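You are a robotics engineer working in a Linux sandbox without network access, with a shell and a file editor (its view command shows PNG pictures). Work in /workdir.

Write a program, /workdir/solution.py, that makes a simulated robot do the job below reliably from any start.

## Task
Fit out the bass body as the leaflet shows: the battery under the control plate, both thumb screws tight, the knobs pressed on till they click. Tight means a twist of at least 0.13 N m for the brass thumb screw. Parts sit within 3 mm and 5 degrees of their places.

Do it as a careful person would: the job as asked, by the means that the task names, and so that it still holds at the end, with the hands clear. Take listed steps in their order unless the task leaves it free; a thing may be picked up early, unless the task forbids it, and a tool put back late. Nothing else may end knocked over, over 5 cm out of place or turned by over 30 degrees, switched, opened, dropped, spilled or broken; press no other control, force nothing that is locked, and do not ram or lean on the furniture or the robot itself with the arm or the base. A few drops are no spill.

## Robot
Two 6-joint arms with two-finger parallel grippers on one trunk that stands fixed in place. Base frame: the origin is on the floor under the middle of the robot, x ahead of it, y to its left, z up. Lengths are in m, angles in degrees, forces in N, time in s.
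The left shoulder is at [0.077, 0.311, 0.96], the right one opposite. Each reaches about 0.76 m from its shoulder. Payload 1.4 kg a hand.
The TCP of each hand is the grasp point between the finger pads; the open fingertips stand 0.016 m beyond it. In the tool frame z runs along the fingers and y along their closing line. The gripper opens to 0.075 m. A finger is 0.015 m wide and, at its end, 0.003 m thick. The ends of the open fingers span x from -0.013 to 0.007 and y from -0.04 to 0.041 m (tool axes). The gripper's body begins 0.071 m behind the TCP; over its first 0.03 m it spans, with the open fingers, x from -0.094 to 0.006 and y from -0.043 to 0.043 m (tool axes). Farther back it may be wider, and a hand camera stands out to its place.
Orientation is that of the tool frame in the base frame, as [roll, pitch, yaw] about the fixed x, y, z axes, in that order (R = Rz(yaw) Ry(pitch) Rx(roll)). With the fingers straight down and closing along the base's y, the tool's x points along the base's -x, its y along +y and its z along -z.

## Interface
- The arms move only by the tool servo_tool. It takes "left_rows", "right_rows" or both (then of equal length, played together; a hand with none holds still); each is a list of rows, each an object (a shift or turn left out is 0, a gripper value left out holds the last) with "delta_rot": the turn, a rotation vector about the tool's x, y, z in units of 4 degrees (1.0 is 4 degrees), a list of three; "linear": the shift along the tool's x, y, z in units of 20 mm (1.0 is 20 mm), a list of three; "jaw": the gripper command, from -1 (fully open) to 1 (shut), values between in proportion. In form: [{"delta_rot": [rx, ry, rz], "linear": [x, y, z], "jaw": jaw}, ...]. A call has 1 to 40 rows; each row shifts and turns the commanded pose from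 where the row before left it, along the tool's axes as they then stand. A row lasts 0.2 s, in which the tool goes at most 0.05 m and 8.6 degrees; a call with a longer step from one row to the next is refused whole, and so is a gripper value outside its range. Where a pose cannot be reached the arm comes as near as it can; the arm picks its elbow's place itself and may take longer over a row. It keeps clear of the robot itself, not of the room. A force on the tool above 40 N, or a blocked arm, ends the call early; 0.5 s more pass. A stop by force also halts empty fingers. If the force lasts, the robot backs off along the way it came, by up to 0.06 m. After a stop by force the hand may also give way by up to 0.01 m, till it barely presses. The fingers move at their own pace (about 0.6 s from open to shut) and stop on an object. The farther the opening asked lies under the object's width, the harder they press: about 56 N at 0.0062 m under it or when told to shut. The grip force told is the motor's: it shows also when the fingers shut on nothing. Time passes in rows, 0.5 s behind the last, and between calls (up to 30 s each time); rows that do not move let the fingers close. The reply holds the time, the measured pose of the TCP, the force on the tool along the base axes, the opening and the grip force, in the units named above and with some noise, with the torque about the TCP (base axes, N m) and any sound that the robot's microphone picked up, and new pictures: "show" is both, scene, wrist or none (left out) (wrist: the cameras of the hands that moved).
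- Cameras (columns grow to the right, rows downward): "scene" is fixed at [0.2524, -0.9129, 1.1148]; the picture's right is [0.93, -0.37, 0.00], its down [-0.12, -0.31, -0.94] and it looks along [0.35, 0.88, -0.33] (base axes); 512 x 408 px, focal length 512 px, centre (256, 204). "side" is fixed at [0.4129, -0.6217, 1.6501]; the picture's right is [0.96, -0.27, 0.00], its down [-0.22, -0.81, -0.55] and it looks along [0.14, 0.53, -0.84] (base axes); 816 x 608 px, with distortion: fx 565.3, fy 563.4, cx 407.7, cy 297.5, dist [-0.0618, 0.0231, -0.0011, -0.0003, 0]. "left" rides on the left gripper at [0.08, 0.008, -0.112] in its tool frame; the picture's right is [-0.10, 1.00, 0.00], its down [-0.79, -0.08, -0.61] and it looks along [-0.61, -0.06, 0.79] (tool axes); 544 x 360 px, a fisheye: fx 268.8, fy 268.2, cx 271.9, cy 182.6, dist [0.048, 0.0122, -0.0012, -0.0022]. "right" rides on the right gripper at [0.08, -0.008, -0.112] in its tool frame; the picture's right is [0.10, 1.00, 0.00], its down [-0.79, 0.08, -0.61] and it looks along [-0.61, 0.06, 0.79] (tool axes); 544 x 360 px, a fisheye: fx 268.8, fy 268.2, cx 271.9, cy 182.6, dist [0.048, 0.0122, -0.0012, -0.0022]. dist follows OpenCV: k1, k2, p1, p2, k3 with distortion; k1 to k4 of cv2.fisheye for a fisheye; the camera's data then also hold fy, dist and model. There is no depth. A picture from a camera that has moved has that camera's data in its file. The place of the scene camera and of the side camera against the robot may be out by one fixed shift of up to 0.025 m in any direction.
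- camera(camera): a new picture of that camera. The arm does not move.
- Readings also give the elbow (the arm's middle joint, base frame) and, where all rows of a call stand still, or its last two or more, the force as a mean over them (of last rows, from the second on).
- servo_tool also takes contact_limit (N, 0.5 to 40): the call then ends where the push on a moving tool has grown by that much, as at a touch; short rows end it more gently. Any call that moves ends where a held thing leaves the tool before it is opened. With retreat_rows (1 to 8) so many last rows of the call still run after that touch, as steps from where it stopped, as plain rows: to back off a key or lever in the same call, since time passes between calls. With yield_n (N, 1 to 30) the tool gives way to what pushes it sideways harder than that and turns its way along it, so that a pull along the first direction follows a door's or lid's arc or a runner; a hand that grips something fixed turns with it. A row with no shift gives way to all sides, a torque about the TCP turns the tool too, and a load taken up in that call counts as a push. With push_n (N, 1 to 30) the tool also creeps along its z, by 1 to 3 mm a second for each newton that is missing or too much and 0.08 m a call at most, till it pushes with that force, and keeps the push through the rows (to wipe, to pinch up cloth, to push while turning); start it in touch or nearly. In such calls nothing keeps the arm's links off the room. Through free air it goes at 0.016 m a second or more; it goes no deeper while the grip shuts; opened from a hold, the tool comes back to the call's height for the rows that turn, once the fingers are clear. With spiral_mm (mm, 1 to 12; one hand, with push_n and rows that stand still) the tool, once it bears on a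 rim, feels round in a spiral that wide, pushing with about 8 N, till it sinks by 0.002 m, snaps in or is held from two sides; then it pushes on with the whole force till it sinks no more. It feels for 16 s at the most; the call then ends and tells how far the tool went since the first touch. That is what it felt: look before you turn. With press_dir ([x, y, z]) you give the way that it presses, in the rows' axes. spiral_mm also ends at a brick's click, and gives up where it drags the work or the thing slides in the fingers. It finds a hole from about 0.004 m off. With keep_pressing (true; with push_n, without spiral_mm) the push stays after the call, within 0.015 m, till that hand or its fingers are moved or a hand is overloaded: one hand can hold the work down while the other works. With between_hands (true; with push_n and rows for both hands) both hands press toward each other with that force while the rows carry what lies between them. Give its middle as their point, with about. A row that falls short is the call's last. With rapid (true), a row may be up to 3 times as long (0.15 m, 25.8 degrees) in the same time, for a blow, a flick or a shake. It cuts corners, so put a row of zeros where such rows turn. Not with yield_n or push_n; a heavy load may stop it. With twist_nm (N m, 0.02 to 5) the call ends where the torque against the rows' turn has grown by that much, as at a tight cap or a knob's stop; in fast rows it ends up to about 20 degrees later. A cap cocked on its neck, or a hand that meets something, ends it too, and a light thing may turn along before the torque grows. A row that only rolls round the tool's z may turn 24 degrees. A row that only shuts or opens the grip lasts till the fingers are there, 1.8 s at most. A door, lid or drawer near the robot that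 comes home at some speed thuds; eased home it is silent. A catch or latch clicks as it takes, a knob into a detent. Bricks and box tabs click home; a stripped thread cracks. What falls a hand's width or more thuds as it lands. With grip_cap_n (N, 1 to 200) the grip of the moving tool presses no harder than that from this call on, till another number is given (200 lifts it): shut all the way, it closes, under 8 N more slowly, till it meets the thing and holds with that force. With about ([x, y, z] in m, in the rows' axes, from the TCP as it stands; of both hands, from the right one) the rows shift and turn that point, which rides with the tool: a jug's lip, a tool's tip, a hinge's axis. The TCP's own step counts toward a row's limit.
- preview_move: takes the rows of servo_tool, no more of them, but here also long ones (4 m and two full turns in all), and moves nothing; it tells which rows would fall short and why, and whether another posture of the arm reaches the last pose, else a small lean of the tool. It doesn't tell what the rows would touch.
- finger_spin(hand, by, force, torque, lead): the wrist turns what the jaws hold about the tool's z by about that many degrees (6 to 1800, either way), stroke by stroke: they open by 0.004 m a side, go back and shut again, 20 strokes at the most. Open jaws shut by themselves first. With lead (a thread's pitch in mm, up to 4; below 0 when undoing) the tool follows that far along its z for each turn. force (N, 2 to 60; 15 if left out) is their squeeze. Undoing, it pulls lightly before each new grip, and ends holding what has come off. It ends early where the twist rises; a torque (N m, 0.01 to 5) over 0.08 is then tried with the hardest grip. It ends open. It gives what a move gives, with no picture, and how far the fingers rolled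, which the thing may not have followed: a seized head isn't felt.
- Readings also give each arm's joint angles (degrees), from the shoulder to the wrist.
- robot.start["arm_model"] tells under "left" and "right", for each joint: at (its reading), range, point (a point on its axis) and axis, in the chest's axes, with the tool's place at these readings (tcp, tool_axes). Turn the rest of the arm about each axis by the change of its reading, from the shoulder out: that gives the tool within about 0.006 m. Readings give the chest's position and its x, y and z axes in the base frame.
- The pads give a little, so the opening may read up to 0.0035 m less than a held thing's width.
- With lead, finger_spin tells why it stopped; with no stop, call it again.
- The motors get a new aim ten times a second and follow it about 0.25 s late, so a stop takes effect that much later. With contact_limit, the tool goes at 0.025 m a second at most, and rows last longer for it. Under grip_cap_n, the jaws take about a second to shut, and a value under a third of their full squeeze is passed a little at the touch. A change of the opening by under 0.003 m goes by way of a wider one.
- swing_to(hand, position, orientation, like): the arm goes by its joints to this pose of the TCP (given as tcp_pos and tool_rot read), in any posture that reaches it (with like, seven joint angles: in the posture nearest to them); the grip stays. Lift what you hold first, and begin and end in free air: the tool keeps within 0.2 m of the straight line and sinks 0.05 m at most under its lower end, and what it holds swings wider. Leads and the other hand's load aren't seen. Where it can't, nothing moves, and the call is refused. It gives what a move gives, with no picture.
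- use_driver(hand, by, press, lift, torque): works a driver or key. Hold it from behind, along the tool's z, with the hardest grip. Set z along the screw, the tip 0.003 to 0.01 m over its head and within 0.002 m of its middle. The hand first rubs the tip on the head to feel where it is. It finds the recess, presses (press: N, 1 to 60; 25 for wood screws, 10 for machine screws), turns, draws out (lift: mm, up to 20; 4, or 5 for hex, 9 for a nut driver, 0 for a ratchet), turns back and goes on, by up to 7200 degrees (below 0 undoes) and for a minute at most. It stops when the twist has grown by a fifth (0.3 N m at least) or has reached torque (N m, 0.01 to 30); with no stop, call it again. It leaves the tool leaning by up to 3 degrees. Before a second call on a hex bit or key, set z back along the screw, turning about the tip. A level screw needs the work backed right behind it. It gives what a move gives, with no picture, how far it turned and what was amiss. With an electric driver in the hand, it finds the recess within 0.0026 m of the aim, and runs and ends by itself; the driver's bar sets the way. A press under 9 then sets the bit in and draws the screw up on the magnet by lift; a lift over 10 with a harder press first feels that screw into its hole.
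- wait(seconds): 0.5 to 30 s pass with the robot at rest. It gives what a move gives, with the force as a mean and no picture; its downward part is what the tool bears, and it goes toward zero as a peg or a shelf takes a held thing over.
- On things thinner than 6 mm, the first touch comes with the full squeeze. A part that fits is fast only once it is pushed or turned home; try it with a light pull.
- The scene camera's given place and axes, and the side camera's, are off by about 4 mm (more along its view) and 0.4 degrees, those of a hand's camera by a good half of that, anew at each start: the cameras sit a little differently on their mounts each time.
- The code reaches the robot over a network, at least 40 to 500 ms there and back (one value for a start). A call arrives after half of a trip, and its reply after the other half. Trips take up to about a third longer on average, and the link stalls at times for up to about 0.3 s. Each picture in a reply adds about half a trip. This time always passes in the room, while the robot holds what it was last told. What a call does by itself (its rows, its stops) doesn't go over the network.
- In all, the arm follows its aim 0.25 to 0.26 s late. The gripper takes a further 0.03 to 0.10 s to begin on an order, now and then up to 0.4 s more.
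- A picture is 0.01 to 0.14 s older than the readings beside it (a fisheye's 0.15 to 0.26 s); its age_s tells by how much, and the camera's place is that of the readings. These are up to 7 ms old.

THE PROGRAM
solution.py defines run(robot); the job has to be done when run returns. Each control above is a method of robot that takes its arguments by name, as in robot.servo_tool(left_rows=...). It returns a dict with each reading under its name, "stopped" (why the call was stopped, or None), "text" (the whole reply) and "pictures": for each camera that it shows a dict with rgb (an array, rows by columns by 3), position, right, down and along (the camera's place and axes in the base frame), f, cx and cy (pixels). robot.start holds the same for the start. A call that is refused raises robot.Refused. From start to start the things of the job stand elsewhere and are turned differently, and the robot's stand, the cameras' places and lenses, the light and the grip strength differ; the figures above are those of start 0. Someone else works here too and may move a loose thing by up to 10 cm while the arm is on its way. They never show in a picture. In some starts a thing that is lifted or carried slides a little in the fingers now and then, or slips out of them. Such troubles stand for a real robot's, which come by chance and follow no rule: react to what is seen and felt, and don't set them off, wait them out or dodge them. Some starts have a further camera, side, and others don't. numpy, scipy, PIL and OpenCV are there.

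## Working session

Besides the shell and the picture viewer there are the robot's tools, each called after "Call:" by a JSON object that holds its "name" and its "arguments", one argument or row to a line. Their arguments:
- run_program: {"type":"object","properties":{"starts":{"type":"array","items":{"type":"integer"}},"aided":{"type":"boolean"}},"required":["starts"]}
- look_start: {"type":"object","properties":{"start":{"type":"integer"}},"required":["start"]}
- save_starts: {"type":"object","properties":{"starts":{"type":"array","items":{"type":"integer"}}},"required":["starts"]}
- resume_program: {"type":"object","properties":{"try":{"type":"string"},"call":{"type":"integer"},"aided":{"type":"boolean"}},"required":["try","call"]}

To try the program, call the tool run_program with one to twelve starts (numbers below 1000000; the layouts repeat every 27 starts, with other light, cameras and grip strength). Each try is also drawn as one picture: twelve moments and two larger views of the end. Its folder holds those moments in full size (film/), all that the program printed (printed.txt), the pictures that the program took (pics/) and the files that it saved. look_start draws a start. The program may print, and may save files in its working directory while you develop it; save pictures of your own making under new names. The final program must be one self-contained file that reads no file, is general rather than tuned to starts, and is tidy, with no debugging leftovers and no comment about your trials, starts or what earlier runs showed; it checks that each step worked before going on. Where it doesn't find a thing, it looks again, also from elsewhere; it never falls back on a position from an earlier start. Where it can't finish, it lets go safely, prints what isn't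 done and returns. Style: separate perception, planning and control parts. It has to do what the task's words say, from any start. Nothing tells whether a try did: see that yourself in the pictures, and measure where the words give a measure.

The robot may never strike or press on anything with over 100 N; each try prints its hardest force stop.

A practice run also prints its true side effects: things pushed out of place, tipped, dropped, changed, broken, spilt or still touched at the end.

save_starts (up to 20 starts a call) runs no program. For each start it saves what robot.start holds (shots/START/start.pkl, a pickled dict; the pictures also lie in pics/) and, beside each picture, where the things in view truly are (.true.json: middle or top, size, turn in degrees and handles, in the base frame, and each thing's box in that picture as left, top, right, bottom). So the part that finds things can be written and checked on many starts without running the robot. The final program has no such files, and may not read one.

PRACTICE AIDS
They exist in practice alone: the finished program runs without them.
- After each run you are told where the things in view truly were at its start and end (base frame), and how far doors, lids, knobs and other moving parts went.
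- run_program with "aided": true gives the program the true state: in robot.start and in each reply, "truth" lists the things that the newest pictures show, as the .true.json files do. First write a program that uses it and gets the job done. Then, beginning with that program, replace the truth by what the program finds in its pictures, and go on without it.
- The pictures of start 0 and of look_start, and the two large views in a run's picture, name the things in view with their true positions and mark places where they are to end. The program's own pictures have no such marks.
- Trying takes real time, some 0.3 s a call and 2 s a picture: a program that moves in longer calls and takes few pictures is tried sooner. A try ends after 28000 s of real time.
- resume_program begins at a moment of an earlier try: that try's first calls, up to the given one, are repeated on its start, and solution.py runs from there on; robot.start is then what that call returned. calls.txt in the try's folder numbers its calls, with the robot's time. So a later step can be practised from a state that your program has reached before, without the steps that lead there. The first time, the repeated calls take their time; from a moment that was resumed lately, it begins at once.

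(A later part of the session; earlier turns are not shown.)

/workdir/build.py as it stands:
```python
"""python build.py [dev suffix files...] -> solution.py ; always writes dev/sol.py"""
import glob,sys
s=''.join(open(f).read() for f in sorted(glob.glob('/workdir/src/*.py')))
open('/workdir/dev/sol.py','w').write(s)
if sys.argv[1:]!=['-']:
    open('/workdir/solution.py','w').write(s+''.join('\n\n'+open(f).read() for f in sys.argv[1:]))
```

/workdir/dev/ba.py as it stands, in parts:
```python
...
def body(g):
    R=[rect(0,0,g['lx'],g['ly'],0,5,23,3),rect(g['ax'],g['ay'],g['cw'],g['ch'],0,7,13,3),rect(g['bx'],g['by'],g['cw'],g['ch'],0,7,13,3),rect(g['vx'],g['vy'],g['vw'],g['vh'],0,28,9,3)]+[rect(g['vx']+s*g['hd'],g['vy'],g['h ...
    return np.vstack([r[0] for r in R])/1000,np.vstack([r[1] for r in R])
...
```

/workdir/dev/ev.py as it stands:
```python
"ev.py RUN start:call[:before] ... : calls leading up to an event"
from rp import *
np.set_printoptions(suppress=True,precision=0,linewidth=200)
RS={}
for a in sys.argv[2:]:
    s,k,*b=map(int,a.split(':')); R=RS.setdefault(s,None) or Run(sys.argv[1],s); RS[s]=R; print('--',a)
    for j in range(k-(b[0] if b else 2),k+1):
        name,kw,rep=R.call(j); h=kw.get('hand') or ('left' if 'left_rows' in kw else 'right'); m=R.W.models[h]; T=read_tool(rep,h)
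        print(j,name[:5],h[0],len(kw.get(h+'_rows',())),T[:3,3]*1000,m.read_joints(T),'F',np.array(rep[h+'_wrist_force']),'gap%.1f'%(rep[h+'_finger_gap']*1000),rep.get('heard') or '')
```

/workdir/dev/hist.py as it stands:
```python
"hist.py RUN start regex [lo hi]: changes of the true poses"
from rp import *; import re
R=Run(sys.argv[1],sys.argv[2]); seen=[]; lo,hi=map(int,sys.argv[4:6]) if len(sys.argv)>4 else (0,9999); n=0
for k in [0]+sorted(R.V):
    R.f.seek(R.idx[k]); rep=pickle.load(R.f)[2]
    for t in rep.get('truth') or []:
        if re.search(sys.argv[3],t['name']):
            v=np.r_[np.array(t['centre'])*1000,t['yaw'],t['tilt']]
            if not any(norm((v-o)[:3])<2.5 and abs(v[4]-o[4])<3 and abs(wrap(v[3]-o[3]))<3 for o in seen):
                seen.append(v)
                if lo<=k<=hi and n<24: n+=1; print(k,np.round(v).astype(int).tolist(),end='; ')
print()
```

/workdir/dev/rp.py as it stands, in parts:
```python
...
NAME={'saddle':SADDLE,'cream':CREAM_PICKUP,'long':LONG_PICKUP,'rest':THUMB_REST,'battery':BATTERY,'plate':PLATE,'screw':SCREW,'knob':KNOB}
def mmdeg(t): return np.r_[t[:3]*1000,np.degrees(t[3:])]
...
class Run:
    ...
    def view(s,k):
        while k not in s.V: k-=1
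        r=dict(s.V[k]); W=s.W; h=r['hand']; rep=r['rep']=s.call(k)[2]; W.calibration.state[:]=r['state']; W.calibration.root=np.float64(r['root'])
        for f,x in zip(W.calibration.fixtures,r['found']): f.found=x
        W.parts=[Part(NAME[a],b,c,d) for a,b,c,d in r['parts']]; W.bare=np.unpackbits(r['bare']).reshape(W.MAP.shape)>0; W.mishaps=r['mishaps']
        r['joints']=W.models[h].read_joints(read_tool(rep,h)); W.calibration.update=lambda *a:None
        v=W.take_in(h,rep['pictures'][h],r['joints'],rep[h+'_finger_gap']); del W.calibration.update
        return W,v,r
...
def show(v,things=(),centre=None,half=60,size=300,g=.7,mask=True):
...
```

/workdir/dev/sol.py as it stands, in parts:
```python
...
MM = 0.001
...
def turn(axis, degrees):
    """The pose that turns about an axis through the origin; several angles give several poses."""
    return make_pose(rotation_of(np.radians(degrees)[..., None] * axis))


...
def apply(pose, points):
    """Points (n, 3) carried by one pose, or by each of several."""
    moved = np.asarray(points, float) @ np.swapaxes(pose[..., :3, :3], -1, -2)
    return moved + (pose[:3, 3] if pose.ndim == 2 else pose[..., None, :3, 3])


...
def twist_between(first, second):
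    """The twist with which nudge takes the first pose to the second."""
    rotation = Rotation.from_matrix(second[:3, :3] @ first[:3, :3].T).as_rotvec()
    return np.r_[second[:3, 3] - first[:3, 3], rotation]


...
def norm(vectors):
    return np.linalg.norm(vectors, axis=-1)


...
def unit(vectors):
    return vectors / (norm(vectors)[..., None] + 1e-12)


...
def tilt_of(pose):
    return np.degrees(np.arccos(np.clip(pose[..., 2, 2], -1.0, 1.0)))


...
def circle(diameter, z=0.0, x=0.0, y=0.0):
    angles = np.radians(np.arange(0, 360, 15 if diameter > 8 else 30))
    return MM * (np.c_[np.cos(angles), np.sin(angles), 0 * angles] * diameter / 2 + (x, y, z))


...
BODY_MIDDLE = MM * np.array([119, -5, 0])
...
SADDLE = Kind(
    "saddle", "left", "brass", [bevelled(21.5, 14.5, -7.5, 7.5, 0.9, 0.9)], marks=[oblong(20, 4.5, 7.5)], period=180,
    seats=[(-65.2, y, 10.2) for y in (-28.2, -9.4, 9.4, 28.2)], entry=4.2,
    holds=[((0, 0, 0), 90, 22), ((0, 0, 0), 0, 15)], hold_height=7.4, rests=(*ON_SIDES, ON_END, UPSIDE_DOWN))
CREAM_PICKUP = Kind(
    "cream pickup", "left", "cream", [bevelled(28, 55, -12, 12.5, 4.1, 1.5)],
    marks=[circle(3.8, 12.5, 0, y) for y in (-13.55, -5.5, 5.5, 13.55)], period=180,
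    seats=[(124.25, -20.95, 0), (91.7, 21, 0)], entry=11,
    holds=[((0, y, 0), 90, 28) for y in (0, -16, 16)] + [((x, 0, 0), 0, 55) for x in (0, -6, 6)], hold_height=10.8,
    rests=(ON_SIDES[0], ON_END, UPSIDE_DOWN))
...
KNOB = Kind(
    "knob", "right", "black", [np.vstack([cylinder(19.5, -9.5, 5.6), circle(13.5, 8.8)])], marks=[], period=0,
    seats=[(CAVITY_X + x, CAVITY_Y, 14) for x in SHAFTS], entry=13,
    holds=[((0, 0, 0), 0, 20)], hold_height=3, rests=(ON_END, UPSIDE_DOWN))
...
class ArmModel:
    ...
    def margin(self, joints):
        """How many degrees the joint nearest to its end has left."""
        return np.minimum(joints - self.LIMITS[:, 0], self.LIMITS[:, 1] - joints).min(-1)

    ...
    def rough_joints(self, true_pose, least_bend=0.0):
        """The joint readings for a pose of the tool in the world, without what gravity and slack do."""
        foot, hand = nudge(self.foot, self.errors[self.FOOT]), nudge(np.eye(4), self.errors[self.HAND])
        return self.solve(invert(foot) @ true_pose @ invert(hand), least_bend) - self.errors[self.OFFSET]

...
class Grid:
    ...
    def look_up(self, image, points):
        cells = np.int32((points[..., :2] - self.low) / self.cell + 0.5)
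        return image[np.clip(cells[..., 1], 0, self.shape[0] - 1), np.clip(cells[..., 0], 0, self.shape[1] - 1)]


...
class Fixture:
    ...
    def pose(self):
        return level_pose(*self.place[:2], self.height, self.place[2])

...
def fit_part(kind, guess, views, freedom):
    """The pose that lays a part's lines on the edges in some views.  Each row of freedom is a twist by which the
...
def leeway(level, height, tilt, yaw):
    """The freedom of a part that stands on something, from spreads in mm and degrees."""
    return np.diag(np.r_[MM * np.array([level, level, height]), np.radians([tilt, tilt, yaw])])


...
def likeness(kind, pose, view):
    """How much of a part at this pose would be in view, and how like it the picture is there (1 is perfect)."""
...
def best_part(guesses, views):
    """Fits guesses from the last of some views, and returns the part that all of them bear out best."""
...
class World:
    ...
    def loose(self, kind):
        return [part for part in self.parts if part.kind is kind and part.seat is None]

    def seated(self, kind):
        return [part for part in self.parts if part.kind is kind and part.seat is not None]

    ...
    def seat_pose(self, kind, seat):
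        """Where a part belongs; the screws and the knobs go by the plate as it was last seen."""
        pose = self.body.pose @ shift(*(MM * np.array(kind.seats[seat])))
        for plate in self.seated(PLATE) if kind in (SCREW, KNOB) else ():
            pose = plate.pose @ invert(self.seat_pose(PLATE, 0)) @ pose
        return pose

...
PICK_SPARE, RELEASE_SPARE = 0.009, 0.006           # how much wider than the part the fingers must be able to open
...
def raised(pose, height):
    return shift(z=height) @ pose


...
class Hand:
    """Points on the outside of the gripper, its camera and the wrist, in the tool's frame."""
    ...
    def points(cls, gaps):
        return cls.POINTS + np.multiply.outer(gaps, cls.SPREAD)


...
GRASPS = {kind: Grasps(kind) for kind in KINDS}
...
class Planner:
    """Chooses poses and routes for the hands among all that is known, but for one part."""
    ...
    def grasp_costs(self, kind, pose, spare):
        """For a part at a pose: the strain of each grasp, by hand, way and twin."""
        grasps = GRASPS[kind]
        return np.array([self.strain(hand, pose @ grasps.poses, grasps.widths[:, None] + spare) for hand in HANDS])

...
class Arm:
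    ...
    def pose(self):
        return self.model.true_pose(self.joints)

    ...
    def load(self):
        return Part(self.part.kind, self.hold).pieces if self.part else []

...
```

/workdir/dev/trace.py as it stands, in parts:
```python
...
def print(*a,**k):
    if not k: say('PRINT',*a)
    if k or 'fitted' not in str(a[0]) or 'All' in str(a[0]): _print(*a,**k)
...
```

View /workdir/v/a.png

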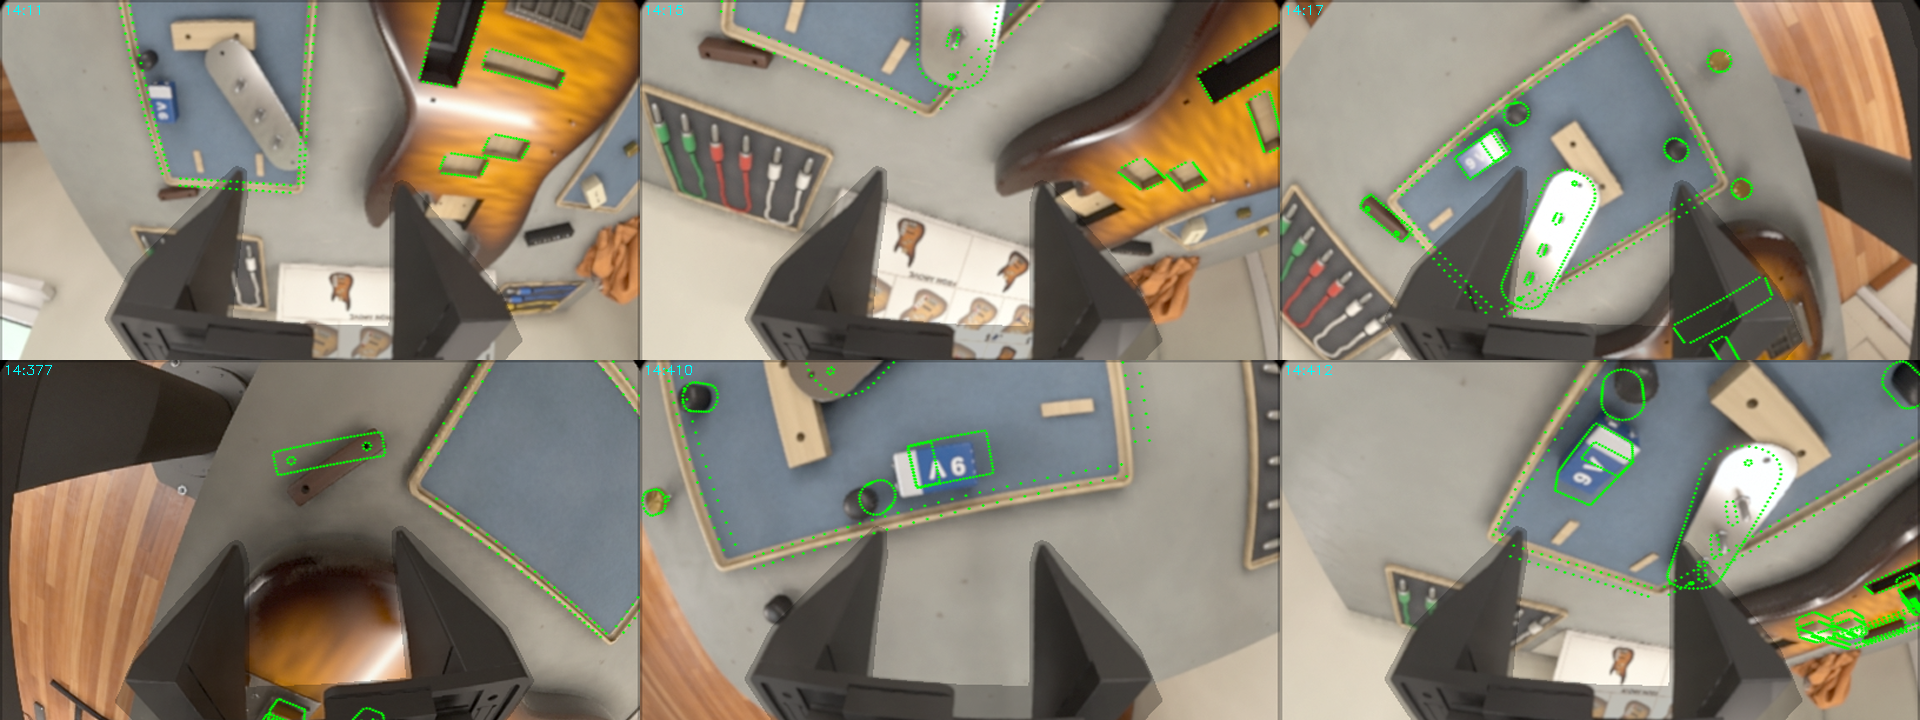

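```bash
cd /workdir && for s in 0 7 13 14 15 20; do echo "-- $s"; awk '/PICK/{p=/pinch/} /== inspect/{p=0} p && /PICK|gripped|PRINT|descend|confirm/{print}' runs/015_start$s/trace.txt | sed -E 's/  */ /g; s/\[ /[/g; s/trim.*//; s/TRUE.*//; s/\(the readings.*//; s/seat None pinch//; s/the force on the tool passed its limit at//' | cut -c1-110 | tr '\n' ';' | sed 's/;\([0-9]* PICK\)/\n\1/g'; echo; done | head -c 7000
```

```text
-- 0
400 PICK long l  w37 r0.56 t44 j6:42 m47 > r0.42 t45 j6:50 m51 [-7.4 41.2 0.2] [484. 332. 737.];402 confirm True [0.89, 0.91] [-1.5 3.4 0.3 -0.1 -0.1 -0. ] ;406 descend [-0.9 0.5 -0.3] ;410 PRINT long pickup: the fingers didn't shut on it
415 PICK long l  w37 r0.56 t38 j6:-39 m41 > r0.44 t39 j6:-92 m25 [-8.1 -37.9 5.3] [484. 332. 737.];417 confirm True [0.91, 1.08] [-2.1 1.5 -0.5 -0.4 0.1 -0. ] ;426 descend [0.7 0.7 0.4] ;430 PRINT long pickup: the fingers didn't shut on it
435 PICK long l  w30 r0.59 t53 j6:68 m18 > r0.42 t54 j6:87 m30 [1.6 -40.5 6.5] [484. 332. 737.];437 confirm True [0.84, 0.8] [0.4 2.9 0.8 0.2 0.3 0.8] ;446 descend [1.8 -0.1 1.2] ;449 gripped 18.9 55.6;454 descend [1. 0.4 0.9] ;
-- 7
325 PICK long l  w44 r0.66 t51 j6:19 m15 > r0.42 t52 j6:32 m43 [-5.7 48. 1.3] [492. 232. 737.];327 confirm True [0.91, 1.01] [-0.6 3.3 -0.6 0. 0. 0.2] ;331 descend [-0.3 0.1 -0.3] ;335 PRINT long pickup: the fingers didn't shut on it
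340 PICK long l  w51 r0.69 t56 j6:37 m14 > r0.43 t58 j6:95 m22 [0.7 -13.5 12. ] [492. 232. 737.];342 confirm True [0.89, 0.9] [1. 3.1 0.2 -0.1 0.2 -0.3] ;346 descend [1.3 0.8 1.4] ;349 gripped 19.3 50.6;354 descend [2.2 0.1 2.8] ;
-- 13
232 PICK long l  w30 r0.55 t33 j6:-66 m18 > r0.40 t33 j6:-63 m54 [1.5 18.2 6.9] [450. 382. 737.];234 confirm True [1.0, 1.12] [0.1 -2. 0.3 -0. -0.4 -0.1] ;238 descend [-0.6 -1.5 0.1] ;241 gripped 19.2 55.6;246 descend [-0.2 0.6 -0. ] ;
-- 14
266 PICK long l  w37 r0.64 t54 j6:18 m34 > r0.39 t54 j6:42 m38 [-0.3 11.6 8.9] [442. 178. 737.];268 confirm True [1.0, 1.0] [-0.3 3.3 -1. -0.1 0.1 0. ] ;272 descend [0.4 -0.1 -0.5] ;275 gripped 19.2 55.2;280 descend [-0.3 0.1 -0.5] 
355 PICK rest r  w30 r0.64 t41 j6:29 m9 > r0.47 t41 j6:-6 m59 [-21.4 1.5 7.9] [306. 88. 728.];357 confirm True [1.0, 1.01] [3.2 0.7 0.4 -0.1 0. -0.3] ;361 descend [-0.4 0.5 -0.3] ;364 gripped 13.2 55.6;369 descend [0.3 -0.2 0.2] ;
-- 15
349 PICK long l  w30 r0.67 t53 j6:-18 m20 > r0.36 t54 j6:10 m26 [2.8 31.9 11.6] [456. 226. 737.];351 confirm True [1.0, 1.02] [0.6 2. 0.3 0.1 -0.2 0.2] ;355 descend [-0.3 0.2 1. ] ;358 gripped 19.2 47.7;363 descend [-0.5 -0.7 -0.1] ;
-- 20
869 PICK knob r  w30 r0.17 t-37 j6:18 m40 > r0.40 t-37 j6:60 m25 [12. 4.5 9. ] [432. -156. 734.5];871 confirm True [1.0, 0.9] [-0.2 -0. -0. -0.2 0. 0.1] ;875 descend [1.8 0.5 0.5] ;879 PRINT knob: the fingers didn't shut on it;
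```

```bash
cd /workdir && W=150 N=3000 ./tt 015 3 '^(12.|15.|3[0-9].) +(==|found|PICK|confirm|PRINT|gripped)'; echo; W=150 N=3000 ./tt 015 20 '^(8[1-9].|9..) +(==|found|PICK|confirm|PRINT|gripped)' | tail -22; cd dev; python ev.py 015 1:564:1 1:578:1 1:592:1 6:434:1 6:453:1 6:468:1 3:748:3 | cut -c1-100
```

```text
124 found saddle(535,340,727 y10 t0 s0.82) TRUE [-0.8 -1. -0.9] yaw+1 tilt0 z0.727
124 PICK saddle l seat None w15 r0.48 t6 j6:-5 m30 > r0.35 t6 j6:-71 m46 [0. 0. 7.4] [396. 206. 727.5]
126 confirm True [1.0, 1.04] [-0.1 0.5 0.1 0.1 0. 0.4] TRUE [-0.8 -1.5 -1. ] yaw+1 tilt0 z0.727
157 PRINT saddle: the fingers didn't get down beside it
157 == inspect saddle(394,207,727 y59 t0 s0.82)
309 gripped 27.1 55.6
327 PRINT cream pickup: fitted
327 == inspect cream(188,278,731 y31 t0 s0.92)
332 found cream(188,277,731 y31 t0 s0.98) TRUE [0.4 -2.2 0.6] yaw+0 tilt0 z0.732
332 PICK cream l seat None pinch w30 r0.16 t-31 j6:2 m47 > r0.40 t-31 j6:-34 m20 [15.8 -21.9 4.2] [388. 492. 732.]
334 confirm True [1.0, 1.05] [0.2 -0.1 -0.2 -0.1 0.2 -0.3] TRUE [0.2 -2.1 0.8] yaw+0 tilt0 z0.732
342 PRINT cream pickup: the fingers didn't shut on it
342 == inspect cream(188,277,731 y31 t0 s0.98)
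347 PRINT cream pickup: the arm fell short of a pose
347 == inspect cream(188,277,731 y31 t0 s0.98)
352 found cream(171,282,735 y37 t0 s0.82) TRUE [-0.5 -1.9 -3.8] yaw+0 tilt0 z0.732
352 PICK cream l seat None pinch w58 r0.14 t-40 j6:5 m40 > r0.40 t-40 j6:-42 m29 [7. -22.7 13.2] [388. 492. 732.]
354 confirm True [0.96, 0.92] [0.5 -0.1 -0.6 -0.2 0.2 -1.6] TRUE [-1.2 -1.6 -3.2] yaw+1 tilt0 z0.732
362 PRINT cream pickup: the fingers didn't shut on it
362 == inspect cream(172,282,735 y35 t0 s0.82)
367 PRINT cream pickup: it isn't where it was seen
373 == inspect cream(155,282,736 y33 t0 s0.56)
378 found cream(156,284,735 y32 t0 s0.75) TRUE [-0.5 -2.3 -3.3] yaw+0 tilt0 z0.732
378 PRINT cream pickup: no grasp brings it to its seat
378 == inspect cream(156,284,735 y32 t0 s-0.25)
383 found cream(155,283,732 y32 t0 s0.90) TRUE [-0.3 -1.9 -1. ] yaw+0 tilt0 z0.732
383 PRINT cream pickup: no grasp brings it to its seat
383 == inspect cream(155,283,732 y32 t0 s-0.10)
388 found cream(155,283,732 y32 t1 s0.99) TRUE [-0.3 -1.8 -0.3] yaw+0 tilt0 z0.732
388 PRINT cream pickup: no grasp brings it to its seat
388 == inspect cream(155,283,732 y32 t1 s-0.01)
393 found cream(155,283,731 y32 t1 s0.94) TRUE [-0.2 -1.7 0.2] yaw+0 tilt0 z0.732
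393 PRINT cream pickup: no grasp brings it to its seat
393 == inspect cream(155,283,731 y32 t1 s-0.06)
398 found cream(155,283,731 y32 t1 s0.95) TRUE [-0.3 -1.9 0.7] yaw+0 tilt0 z0.732
398 PRINT cream pickup: no grasp brings it to its seat
398 == inspect long(488,326,737 y0 t0 s0.93)

869 found knob(176,-206,729 y-2 t0 s0.82) TRUE [1.8 -1. -0.4] yaw+153 tilt0 z0.729
869 PICK knob r seat None pinch w30 r0.17 t-37 j6:18 m40 > r0.40 t-37 j6:60 m25 [12. 4.5 9. ] [432. -156. 734.5]
871 confirm True [1.0, 0.9] [-0.2 -0. -0. -0.2 0. 0.1] TRUE [2. -1. -0.4] yaw+152 tilt0 z0.729
879 PRINT knob: the fingers didn't shut on it
879 == inspect knob(176,-206,729 y-1 t0 s0.82)
884 found knob(160,-206,734 y1 t0 s0.64) TRUE [2.2 -0.4 -5.3] yaw+69 tilt0 z0.729
884 PRINT knob: no grasp brings it to its seat
884 == inspect knob(160,-206,734 y1 t0 s-0.36)
889 PRINT knob: it isn't where it was seen
893 == inspect knob(160,-206,734 y0 t0 s0.74)
898 PRINT knob: it isn't where it was seen
902 == inspect knob(160,-206,734 y0 t0 s0.77)
907 PRINT knob: it isn't where it was seen
911 == inspect knob(160,-206,734 y0 t0 s0.73)
916 PRINT knob: it isn't where it was seen
920 == inspect knob(159,-206,734 y0 t0 s0.71)
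925 PRINT knob: it isn't where it was seen
929 == inspect knob(160,-206,734 y0 t0 s0.75)
934 PRINT knob: it isn't where it was seen
938 == inspect knob(160,-206,734 y0 t0 s0.71)
943 PRINT knob: it isn't where it was seen
943 PRINT NOT DONE: 1 x knob
-- 1:564:1
563 servo r 2 [ 340. -469.  738.] [-22.  30. 138. -29.  25.  24.] F [-0.  0. -1.] gap9.3 
564 servo r 2 [ 340. -469.  738.] [-22.  30. 138. -29.  25.  24.] F [ 0. -0.  0.] gap8.1 
-- 1:578:1
577 servo r 2 [ 342. -478.  744.] [-49.  41. 102.  45. -48. -98.] F [-1.  2.  3.] gap9.2 
578 servo r 2 [ 341. -479.  744.] [-49.  41. 102.  45. -48. -98.] F [ 1. -1. -0.] gap8.4 
-- 1:592:1
591 servo r 2 [ 348. -469.  744.] [-14.  39. 106.  39.  48.  90.] F [ 1. -1.  0.] gap0.1 
592 servo r 2 [ 348. -469.  744.] [-14.  39. 106.  39.  48.  90.] F [ 0.  0. -0.] gap0.1 
-- 6:434:1
433 servo r 2 [ 539. -116.  738.] [23. 48. 93. -7. 10. 10.] F [-1. -1.  1.] gap9.1 
434 servo r 2 [ 539. -116.  738.] [23. 48. 93. -7. 10. 10.] F [-0.  1.  1.] gap8.1 
-- 6:453:1
452 servo r 2 [ 546. -123.  743.] [  9.  67.  47.  60. -48. -77.] F [-2.  0. -0.] gap8.9 
453 servo r 2 [ 546. -123.  743.] [  9.  67.  47.  59. -48. -77.] F [1. 0. 1.] gap8.7 
-- 6:468:1
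467 servo r 2 [ 543. -119.  738.] [ 14.  51.  87.   2. -26. -24.] F [-1. -0.  1.] gap8.8 
468 servo r 2 [ 543. -119.  738.] [ 14.  51.  87.   2. -26. -24.] F [-1. -1.  1.] gap8.8 
-- 3:748:3
745 servo r 2 [236. -38. 804.] [ 35.  26. 113.  43. -56. -95.] F [-2. -0.  1.] gap18.3 
746 servo r 1 [237. -37. 802.] [ 35.  26. 113.  43. -56. -95.] F [-0. -1.  1.] gap18.3 
747 servo r 1 [236. -37. 798.] [ 35.  27. 114.  42. -56. -95.] F [ 0. -1.  2.] gap18.3 
748 servo r 6 [237. -38. 791.] [ 35.  28. 114.  40. -56. -95.] F [ 0.  0. -0.] gap18.3 
```

```bash
cd /workdir/dev && cat tplan.py ../plan.sh; python - <<'E'
from rp import *
np.set_printoptions(suppress=True,precision=1,linewidth=200)
for s,k,kind,h in ((20,871,KNOB,'right'),(3,334,CREAM_PICKUP,'left')):
    W,v,r=Run('015',s).view(k); p=W.loose(kind)[0]; P=Planner(W,p); print(p.pose[:3,3]*1000,tilt_of(p.pose))
    c=P.grasp_costs(kind,p.pose,PICK_SPARE); print(np.isfinite(c).sum(),c.min())
    G=GRASPS[kind]; T=(p.pose@G.poses).reshape(-1,4,4); m=W.models[h]; mg=m.margin(m.rough_joints(T)); ok=mg>2
    pts=apply(T[ok],Hand.points(.03)); cl=pts[...,2]-World.MAP.look_up(P.tight,pts); n=(cl<.0014).sum(1); b=np.argmin(n); print(ok.sum(),n[b],pts[b][cl[b]<.0014]*1000,Hand.points(.03)[cl[b]<.0014]*1000,180-tilt_of(T[ok][b]))
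E
python - <<'E'
import cv2,numpy as np
a=[cv2.imread(f'/workdir/runs/015_start{s}/film/{f}') for s,f in ((3,sorted(__import__('os').listdir('/workdir/runs/015_start3/film'))[6]),)]
print(a[0].shape); cv2.imwrite('/workdir/v/a.png',a[0])
E
```

```text
from fing import *; import sys,time; sys.path.insert(0,'..'); from tr import truth
cv2.setNumThreads(1)
NAME={'saddle':SADDLE,'cream':CREAM_PICKUP,'long':LONG_PICKUP,'rest':THUMB_REST,'battery':BATTERY,'plate':PLATE,'screw':SCREW,'knob':KNOB}
def world(n):
    W=World(pickle.load(open(f'../shots/{n}/start.pkl','rb'))); T=truth(n); b=[t for t in T if 'body' in t['name']][0]
    B=level_pose(*b['centre'],b['yaw'])@shift(*-BODY_MIDDLE); W.body.place[:]=*B[:2,3],b['yaw']; W.body.found=True
    for h,o in (('left',(-.054,.282)),('right',(-.053,-.299))): W.trays[h].place[:2]=np.add(b['centre'][:2],o)
    W.bare=(W.MAP.mask([W.table_part(TABLE_TOP*.93)])>0)&~(W.MAP.mask([apply(t.pose,t.outside) for t in W.trays.values()])>0)
    for t in T:
        for k in NAME:
            if k in t['name']: W.parts.append(Part(NAME[k],level_pose(*t['centre'],t['yaw'])@turn(Y,t['tilt'] if k=='screw' else 0)))
    return W
def desc(W,h,T):
    m=W.models[h]; J=m.rough_joints(T); return 'r%.2f t%d j6:%d m%d'%(norm((T-m.foot)[:2,3]),(180-tilt_of(T))*np.sign(-T[2,0]),J[5],m.margin(J))
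if __name__=='__main__':
  for n in eval(sys.argv[1]):
    W=world(n); t0=time.time(); out=[]
    for kind in KINDS:
        for part in sorted(W.loose(kind),key=lambda p:-norm((p.pose-W.models[kind.side].foot)[:2,3])):
            s=[]
            for k in range(5):
                P=Planner(W,part); tr=P.transfer(part,W.free_seats(kind)[0])
                if not tr:
                    can=np.isfinite(P.grasp_costs(kind,part.pose,PICK_SPARE).min()); d=(part.pose-W.models[kind.side].foot)[:3,3]*(1,1,0)
                    s.append('NOSEAT' if can else 'NOGRASP r%.3f'%norm(d))
                    if can: break
                    pl=P.pinch(part,kind.side); s.append('pinch '+(desc(W,pl.hand,part.pose@pl.grasp)+' slope%d g%d > '%(np.degrees((part.pose@pl.grasp)[2,1]),pl.width*1000+9)+desc(W,pl.hand,pl.target@pl.grasp) if pl else 'NONE'))
                    if pl: part.pose=pl.target; continue
                    part.pose=shift(*(unit(d)*.06*np.sign(.4-norm(d))))@part.pose@turn(Z,40); continue
                s.append('%s %.1f [%s > %s]'%(tr.hand[0],P.cost,desc(W,tr.hand,part.pose@tr.grasp),desc(W,tr.hand,tr.target@tr.grasp)) if len(sys.argv)>2 else '%s%.0f'%(tr.hand[0],P.cost)); part.pose=tr.target
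                if tr.seat is not None: break
            part.seat=tr.seat if tr and tr.seat is not None else W.free_seats(kind)[0]; part.pose=W.seat_pose(kind,part.seat)
            if len(s)>1 or not tr or P.cost>5 or len(sys.argv)>2: out.append([k for k in NAME if NAME[k] is kind][0]+':'+','.join(s))
    print(n,'%.0fs'%(time.time()-t0),(' ' if len(sys.argv)<3 else '\n').join(out),flush=True)
cd /workdir; python build.py - && cd dev && export OMP_NUM_THREADS=1 OPENBLAS_NUM_THREADS=1 && (python tplan.py 'range(0,12)' > /tmp/a.txt 2>&1 & python tplan.py 'range(12,27)' > /tmp/b.txt 2>&1; wait; cat /tmp/a.txt /tmp/b.txt | grep -E "${1:-.}" | head -c 6000)
[ 176.8 -206.4  729.4] 0.24066167326271654
0 inf
1954 21 [[ 188.2 -191.   718.8]
 [ 192.6 -191.9  720.5]
 [ 187.7 -193.5  718.8]
 [ 185.9 -193.1  720.1]
 [ 193.9 -194.8  721.2]
 [ 171.2 -223.1  729.8]
 [ 171.4 -223.2  725.9]
 [ 180.9 -225.2  718.9]
 [ 175.  -225.   735.5]
 [ 171.3 -223.2  727.7]
 [ 185.2 -226.3  720.5]
 [ 171.7 -220.7  729.8]
 [ 171.9 -220.8  725.9]
 [ 181.4 -222.8  718.8]
 [ 174.4 -221.3  733.6]
 [ 172.4 -220.9  725.6]
 [ 179.6 -222.4  720.2]
 [ 187.6 -224.1  721.3]
 [ 170.2 -229.2  887. ]
 [ 175.2 -230.2  883.3]
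 [ 173.4 -214.1  886.9]] [[  -7.    17.5   16. ]
 [  -9.6   17.6   12. ]
 [  -7.    15.    16. ]
 [  -4.7   15.    16. ]
 [ -10.7   15.    10.3]
 [   7.5  -17.5   13. ]
 [   5.   -17.5   16. ]
 [  -7.   -17.5   16. ]
 [   7.5  -18.6    6. ]
 [   6.1  -17.5   14.7]
 [  -9.6  -17.6   12. ]
 [   7.5  -15.    13. ]
 [   5.   -15.    16. ]
 [  -7.   -15.    16. ]
 [   7.5  -15.     8.4]
 [   4.4  -15.    16. ]
 [  -4.7  -15.    16. ]
 [ -10.7  -15.    10.3]
 [ 100.   -24.  -114. ]
 [  93.7  -24.  -114. ]
 [ 100.    -8.6 -114. ]] 36.19245646411474
[188.1 277.9 731.4] 0.07009338021734322
0 inf
621 2 [[176.5 291.3 745.6]
 [176.8 291.5 743.4]] [[ 7.5 17.5 13. ]
 [ 6.1 17.5 14.7]] 30.069771026834815
(400, 640, 3)
```

View /workdir/v/a.png

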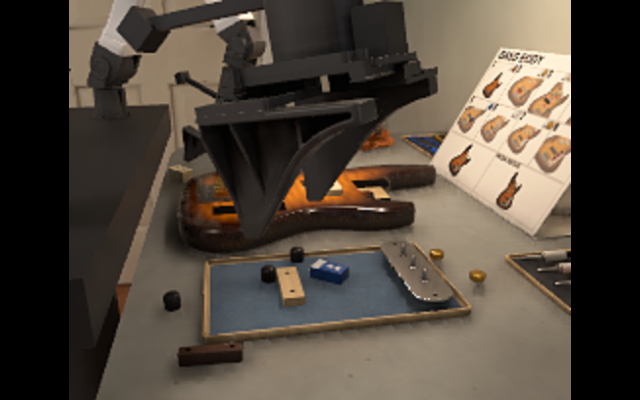

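```bash
cd /workdir/dev && python - <<'E'
from rp import *
ims=[]
for n in (3,20,21):
    s=pickle.load(open(f'../shots/{n}/start.pkl','rb')); p=s['pictures']['scene']; R=np.c_[p['right'],p['down'],p['along']]
    im=cv2.resize(np.uint8(255*(np.asarray(p['rgb'])/255)**.5),None,fx=2,fy=2,interpolation=cv2.INTER_CUBIC)
    for z,c in ((.893,(0,255,0)),(.85,(255,255,0)),(.8,(255,0,0)),(.76,(0,0,255))):
        for y in np.arange(-.45,.46,.05):
            l=(np.array([.165,y,z])-p['position'])@R; u=(l[:2]/l[2]*p['f']+(p['cx'],p['cy']))*2; cv2.circle(im,tuple(np.int32(u).tolist()),2,c,-1)
    ims.append(im[100:,:500])
wr('a',np.hstack(ims))
E
```

```text
(no output)
```

View /workdir/v/a.png

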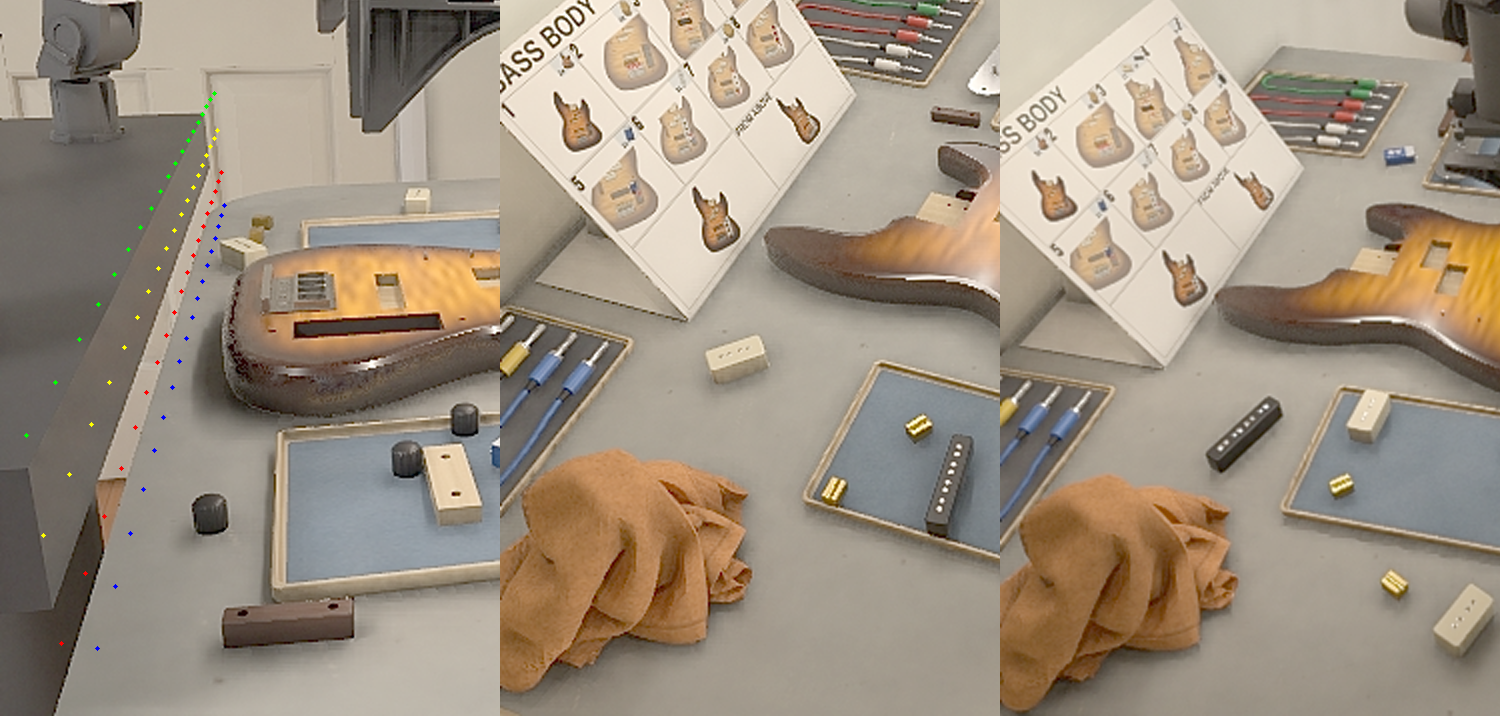

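```bash
cd /workdir/dev && cat > thold.py <<'E'
from rp import *
np.set_printoptions(suppress=True,precision=1,linewidth=200)
def wide(tool,s=3,r=5,yaw=1.5):
    across=tool[:3,1]; sh=MM*np.array([s*unit(np.cross(across,Z)),s*.7*Z,.6*across])
    return np.r_[np.pad(sh,((0,0),(0,3))),np.pad(np.radians([r*across,yaw*Z]),((0,0),(3,0)))]
from collections import defaultdict; D=defaultdict(list)
for s in eval(sys.argv[2]):
    R=Run(sys.argv[1],s); prev=None; n=0
    for k in sorted(R.V):
        h=R.V[k]['held']; n=n+1 if h else 0
        if h and n<=2:
            W,v,r=R.view(k); kind=NAME[h[0]]; p=r['tool']@h[1]; q=fit_part(kind,p,[v],wide(r['tool'])); a,b=likeness(kind,p,v),likeness(kind,q,v); D[h[0]].append((a[0],a[1],b[1]-a[1]))
            T=r['rep'].get('truth') or []; c=[t for t in T if h[0] in t['name']]; B=[t for t in T if 'body' in t['name']]
            if not c or not B: continue
            off=(apply(W.body.pose,BODY_MIDDLE)-B[0]['centre'])*(1,1,0); t=min(c,key=lambda t:norm(t['centre']+off-p[:3,3])); e=(t['centre']+off-p[:3,3])*1000
            if b[1]-a[1]>.12 or t['tilt']>4: print(s,k,h[0],'%.2f %.2f>%.2f'%(a[0],a[1],b[1]),mmdeg(twist_between(p,q)),'true',e,t['tilt'])
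for k,v in D.items(): print(k,len(v),*[np.round(np.percentile(x,[0,10,50,100]),2).tolist() for x in np.transpose(v)])
E
python thold.py 015 0,1,3,6,7,9,13,14,15,20 | cut -c1-160 | head -60
```

```text
0 46 saddle 0.52 0.77>0.94 [ 1.2 -0.3  0.1  0.   1.2 -0.3] true [ 2.8 -0.5  0.2] 0
0 254 saddle 0.37 0.83>0.99 [ 0.  -0.1  0.9  0.5  0.  -0.2] true [0.7 0.8 0.5] 1
0 516 long 0.56 0.71>0.98 [-0.   1.   2.1  0.3  0.   0.1] true [ 0.7  0.6 -0.2] 1
0 576 rest 0.37 0.52>0.96 [ 0.  -0.3  0.8  0.   0.2  0.2] true [ 0.8 -2.6  1.5] 0
0 668 battery 0.67 0.99>1.15 [ 0.9  0.7 -0.7  3.9  0.   0.1] true [ 0.4 -0.1  1.1] 0
0 784 battery 0.68 1.04>1.21 [ 1.  -1.9  0.5 -2.1  0.  -0.1] true [ 1.2  0.8 -0.8] 1
0 811 plate 0.91 0.68>0.91 [ 0.   0.2 -1.   0.6  0.4 -0.9] true [ 0.6  1.7 -2.3] 0
0 1172 screw 0.43 0.77>0.93 [ 0.8  0.1 -1.2  1.8 -5.  -0.1] true [1.2 1.2 1.2] 1
1 76 saddle 0.56 0.85>1.03 [ 0.1  0.8  0.3 12.1 -0.1 -0.2] true [ 0.2 -1.   1.4] 0
1 101 saddle 0.42 0.75>1.02 [ 0.   0.3  1.8  4.9 -0.1  0. ] true [ 0.3 -0.7  0.9] 0
1 108 saddle 0.38 0.77>0.89 [ 0.   0.6  0.4  5.6 -0.1  0.1] true [ 0.5 -0.1  0.9] 0
1 133 saddle 0.38 0.70>0.87 [-0.  -0.3  0.4  6.1 -0.1  0.3] true [ 0.4 -0.4  2.1] 0
1 273 cream 0.61 0.85>1.13 [-0.9 -0.2  1.5  0.   1.7 -0. ] true [-0.7 -1.9  1.6] 1
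1 310 long 0.59 0.89>1.08 [-0.2  1.5  1.3  0.7 -0.  -0.3] true [ 1.  -0.2 -0.5] 1
1 341 rest 0.40 0.80>1.09 [ 1.   0.1  0.1 -0.  -0.3 -0.2] true [ 0.6 -1.2  1.2] 0
1 371 battery 0.57 0.84>0.97 [ 1.  -0.6 -1.1 -2.7  0.  -0.7] true [ 1.  -1.6 -0.6] 1
1 434 plate 0.93 0.20>0.97 [ 0.2  7.  -0.4  0.1 -0.  -2.4] true [ 1.1  6.3 -0.9] 1
1 441 plate 0.93 0.35>1.01 [ 0.2  5.2 -1.5 -1.  -0.  -1.3] true [ 1.2  4.5 -2. ] 1
1 778 screw 0.42 0.43>0.85 [ 0.   1.  -0.1 -0.2 -0.   0. ] true [ 0.7  0.6 -1.2] 1
1 969 screw 0.41 0.65>0.91 [ 1.4  0.3 -0.2 -0.2  1.3 -0. ] true [ 2.4 -1.6  0.3] 3
3 57 saddle 0.36 0.51>1.01 [-0.   1.8 -1.2 -0.3  0.   0.1] true [ 0.9 -0.8 -2.8] 1
3 222 saddle 0.51 0.74>1.03 [ 0.   0.8  2.6 -4.9  0.1  0. ] true [-0.1 -1.1  0.8] 0
3 281 saddle 0.45 0.52>0.88 [-0.2 -0.6  1.   5.8 -0.1 -0.3] true [-0.1 -0.4  1.8] 1
3 312 cream 0.59 0.62>1.04 [-0.3  1.3 -1.3 -5.1  0.  -0.1] true [ 0.5  1.  -0.7] 6
3 550 plate 0.69 0.91>1.05 [ 1.3 -0.7  0.7 -0.1 -0.2  0.1] true [ 1.9 -2.9  1.6] 1
6 72 saddle 0.44 0.79>0.97 [ 0.3  1.4  1.2  1.4 -0.   0.3] true [0.5 1.7 0.7] 1
6 127 saddle 0.44 0.61>0.82 [ 0.2  1.4  1.3 -2.1  0.   0.1] true [-0.   2.3  1.1] 0
6 169 cream 0.47 0.26>0.64 [ 0.   1.  -0.8  0.1 -0.  -0.1] true [ 0.4  0.8 -0.5] 0
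6 269 rest 0.36 0.90>1.03 [ 3.8 -0.3 -1.4 -0.  -1.5 -0.4] true [ 4.1 -0.9 -0.8] 1
6 319 battery 0.68 1.03>1.20 [ 0.6  0.8 -0.9  3.7 -0.1  0.1] true [0.1 0.3 0.2] 0
6 406 plate 0.92 0.35>0.70 [-0.9  0.3 -0.7  0.   0.1 -0.5] true [-0.8  0.7 -0.9] 2
6 518 screw 0.43 0.64>0.94 [-0.4  0.2 -1.3  1.2  0.4  0. ] true [ 1.8 -4.3 -1.1] 1
7 404 rest 0.37 0.73>1.06 [ 1.6  0.4  0.   0.  -0.5  0.2] true [ 1.8 -0.8  0.6] 0
7 435 battery 0.62 0.57>0.96 [ 0.7 -1.2  0.6  3.9 -0.   0.4] true [ 0.5 -1.   1.1] 0
7 517 plate 0.91 0.13>0.95 [ 3.6  6.2  0.3 -0.1  0.1  1.3] true [ 4.6  7.1 -1.1] 1
7 524 plate 0.89 0.28>0.96 [ 2.5  3.6 -1.5 -3.8  2.2  0. ] true [ 2.6  4.8 -2.9] 3
7 638 screw 0.46 0.67>0.79 [ 0.1  0.3 -0.7  1.   0.2  0. ] true [ 2.1  0.3 -1.3] 23
7 650 screw 0.46 0.61>0.63 [ 0.1 -0.3 -0.7  0.3  0.1  0.1] true [ 2.2  0.1 -1.6] 22
9 81 saddle 0.46 0.89>1.03 [-0.1  0.8  0.9  5.5 -0.2  0.1] true [1.  2.7 1.5] 0
9 112 saddle 0.42 0.84>1.00 [-0.1  0.4 -0.1  6.  -0.2  0.3] true [0.7 2.9 1.6] 0
9 237 cream 0.46 0.40>0.59 [ 0.3  1.2  3.1 -4.5  0.1 -0.4] true [1.1 4.1 3.8] 2
9 269 cream 0.47 0.93>1.06 [-0.  -0.4  0.1 -1.4  0.1 -0.7] true [ 1.7  1.  -0.3] 1
9 295 long 0.57 0.81>1.00 [-0.   0.9  2.2  0.1 -0.  -0.4] true [0.3 1.6 0.7] 1
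9 387 plate 0.52 0.89>1.05 [-0.5 -0.  -0.2  0.   0.1  0.4] true [ 1.   0.6 -1. ] 0
13 104 saddle 0.40 0.68>0.98 [-0.1  0.3 -0.9  6.2  0.2  0. ] true [0.5 2.3 0.3] 0
13 129 saddle 0.49 0.49>0.83 [ 0.2  0.2  1.5 -4.5 -0.1 -0. ] true [0.6 1.2 2.2] 0
13 169 cream 0.64 0.70>1.03 [-2.9 -0.1  1.8 -0.   0.8 -0.7] true [-3.  -0.9  2.1] 1
13 310 rest 0.38 0.86>1.04 [ 2.1 -0.2 -0.7  0.  -0.3 -0.3] true [ 2.4 -0.5  0.3] 1
13 378 plate 0.89 0.90>1.06 [-0.5 -0.8 -0.3  1.  -0.3 -0.3] true [ 0.2 -0.1 -1.6] 1
13 852 knob 0.34 0.67>0.95 [-0.4 -0.   1.9 -1.1 -1.3 -0. ] true [-0.3 -1.2  1.4] 0
13 883 knob 0.35 0.63>0.91 [-0.1  0.3  1.  -0.7 -0.1 -0. ] true [-0.5 -0.9 -1.1] 0
14 192 cream 0.67 0.74>0.97 [ 0.  -0.1 -1.4  0.   5.6 -0.6] true [ 1.7 -0.4 -0.1] 0
14 391 rest 0.66 0.72>0.99 [-0.1 -0.3  1.  -0.5 -0.  -0.1] true [ 0.  -1.4  1.4] 0
14 617 battery 0.63 0.74>0.92 [ 0.8  0.4  0.1 -6.5  0.1 -1.3] true [ 1.6 -0.9 -0.1] 1
14 624 battery 0.60 0.66>0.90 [ 0.1  0.9 -0.1 -3.2 -0.   0.4] true [ 0.1 -0.7  0. ] 1
14 774 plate 0.57 0.70>1.01 [-0.8  0.2  0.1  0.   1.  -0.1] true [ 2.  -2.2  0.7] 0
14 1002 screw 0.43 0.74>0.84 [-0.1  0.  -0.9 -1.8  1.5 -0. ] true [ 1.9 -7.2 -0.8] 8
14 1014 screw 0.41 0.88>0.91 [ 0.2  0.3 -0.7 -1.3  1.1 -0. ] true [ 0.8 -7.2 -0. ] 5
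14 1163 screw 0.43 0.72>0.91 [ 0.3 -0.1 -1.3  1.9  1.6 -0. ] true [-1.6 -7.7 -1.2] 1
15 91 saddle 0.42 0.75>1.04 [-0.  -0.3  1.6  3.9 -0.   0.2] true [ 0.9 -3.1  1.5] 0
```

```bash
cd /workdir/dev && python hist.py 015 0 saddle 240 400; cat > trev.py <<'E'
from rp import *
np.set_printoptions(suppress=True,precision=0,linewidth=200)
ims=[]
for s in eval(sys.argv[2]):
    R=Run(sys.argv[1],s); out=[]
    for l in open(R.d+'trace.txt'):
        if 'seatfit saddle' in l:
            k=int(l.split()[0]); W,v,r=R.view(k); o=[]
            for p in W.seated(SADDLE):
                h=W.seat_pose(SADDLE,p.seat); a=fit_part(SADDLE,h,[v],leeway(.9,.7,1,1.5)); la=likeness(SADDLE,a,v)
                b=best_part([(SADDLE,raised(h,.003)@turn(X,t)) for t in (-35,35)],[v]); o.append('%.2f/%.2f'%(la[1],likeness(SADDLE,b.pose,v)[1]))
            if o: out.append(' '.join(o))
            if (s,k) in ((20,130),(20,161),(0,309),(13,144)): ims.append(show(v,[(p.kind,p.pose) for p in W.parts if p.kind is SADDLE][:0],W.seat_pose(SADDLE,1)[:3,3],80,440))
    print(s,' | '.join(out))
wr('a',np.hstack(ims))
E
python trev.py 015 0,1,3,6,7,9,13,14,15,20
```

```text
254 [420, 77, 799, 0, 1]; 261 [419, 80, 794, 0, 1]; 309 [419, 79, 772, 0, 0]; 309 [419, 59, 774, 2, 27]; 
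0 0.70/0.58 | 0.48/0.53 0.70/0.53 | 0.98/0.90 1.02/0.98 0.95/0.92
1 0.96/0.99 | 1.06/1.00 1.05/0.98 | 1.02/1.04 1.07/1.03 1.09/1.10
3 0.66/0.60 | 1.10/1.04 1.02/1.02 | 1.11/1.05 1.15/1.07 1.04/1.04
6 1.04/1.03 | 1.10/1.04 1.04/0.97 | 1.02/0.93 1.14/1.09 1.05/1.06
7 1.11/0.98 | 1.05/0.99 1.13/1.05 | 1.05/1.14 1.08/1.00 1.09/1.06
9 1.02/1.01 | 1.02/0.90 0.99/0.82 | 0.99/0.95 0.97/0.91 0.97/0.99
13 1.09/0.89 | 1.15/1.06 1.00/1.05 | 1.08/1.03 1.11/1.10 1.00/0.93
14 1.08/0.99 | 0.96/1.08 0.88/0.98 | 1.07/1.09 1.04/1.12 1.08/1.02
15 0.81/0.63 | 0.77/0.69 0.82/0.73 | 1.00/0.86 0.99/0.96 0.98/0.95
20 0.95/0.91 | 0.87/0.96 0.90/0.86 | 0.94/1.06 1.03/0.96 1.04/0.93
```

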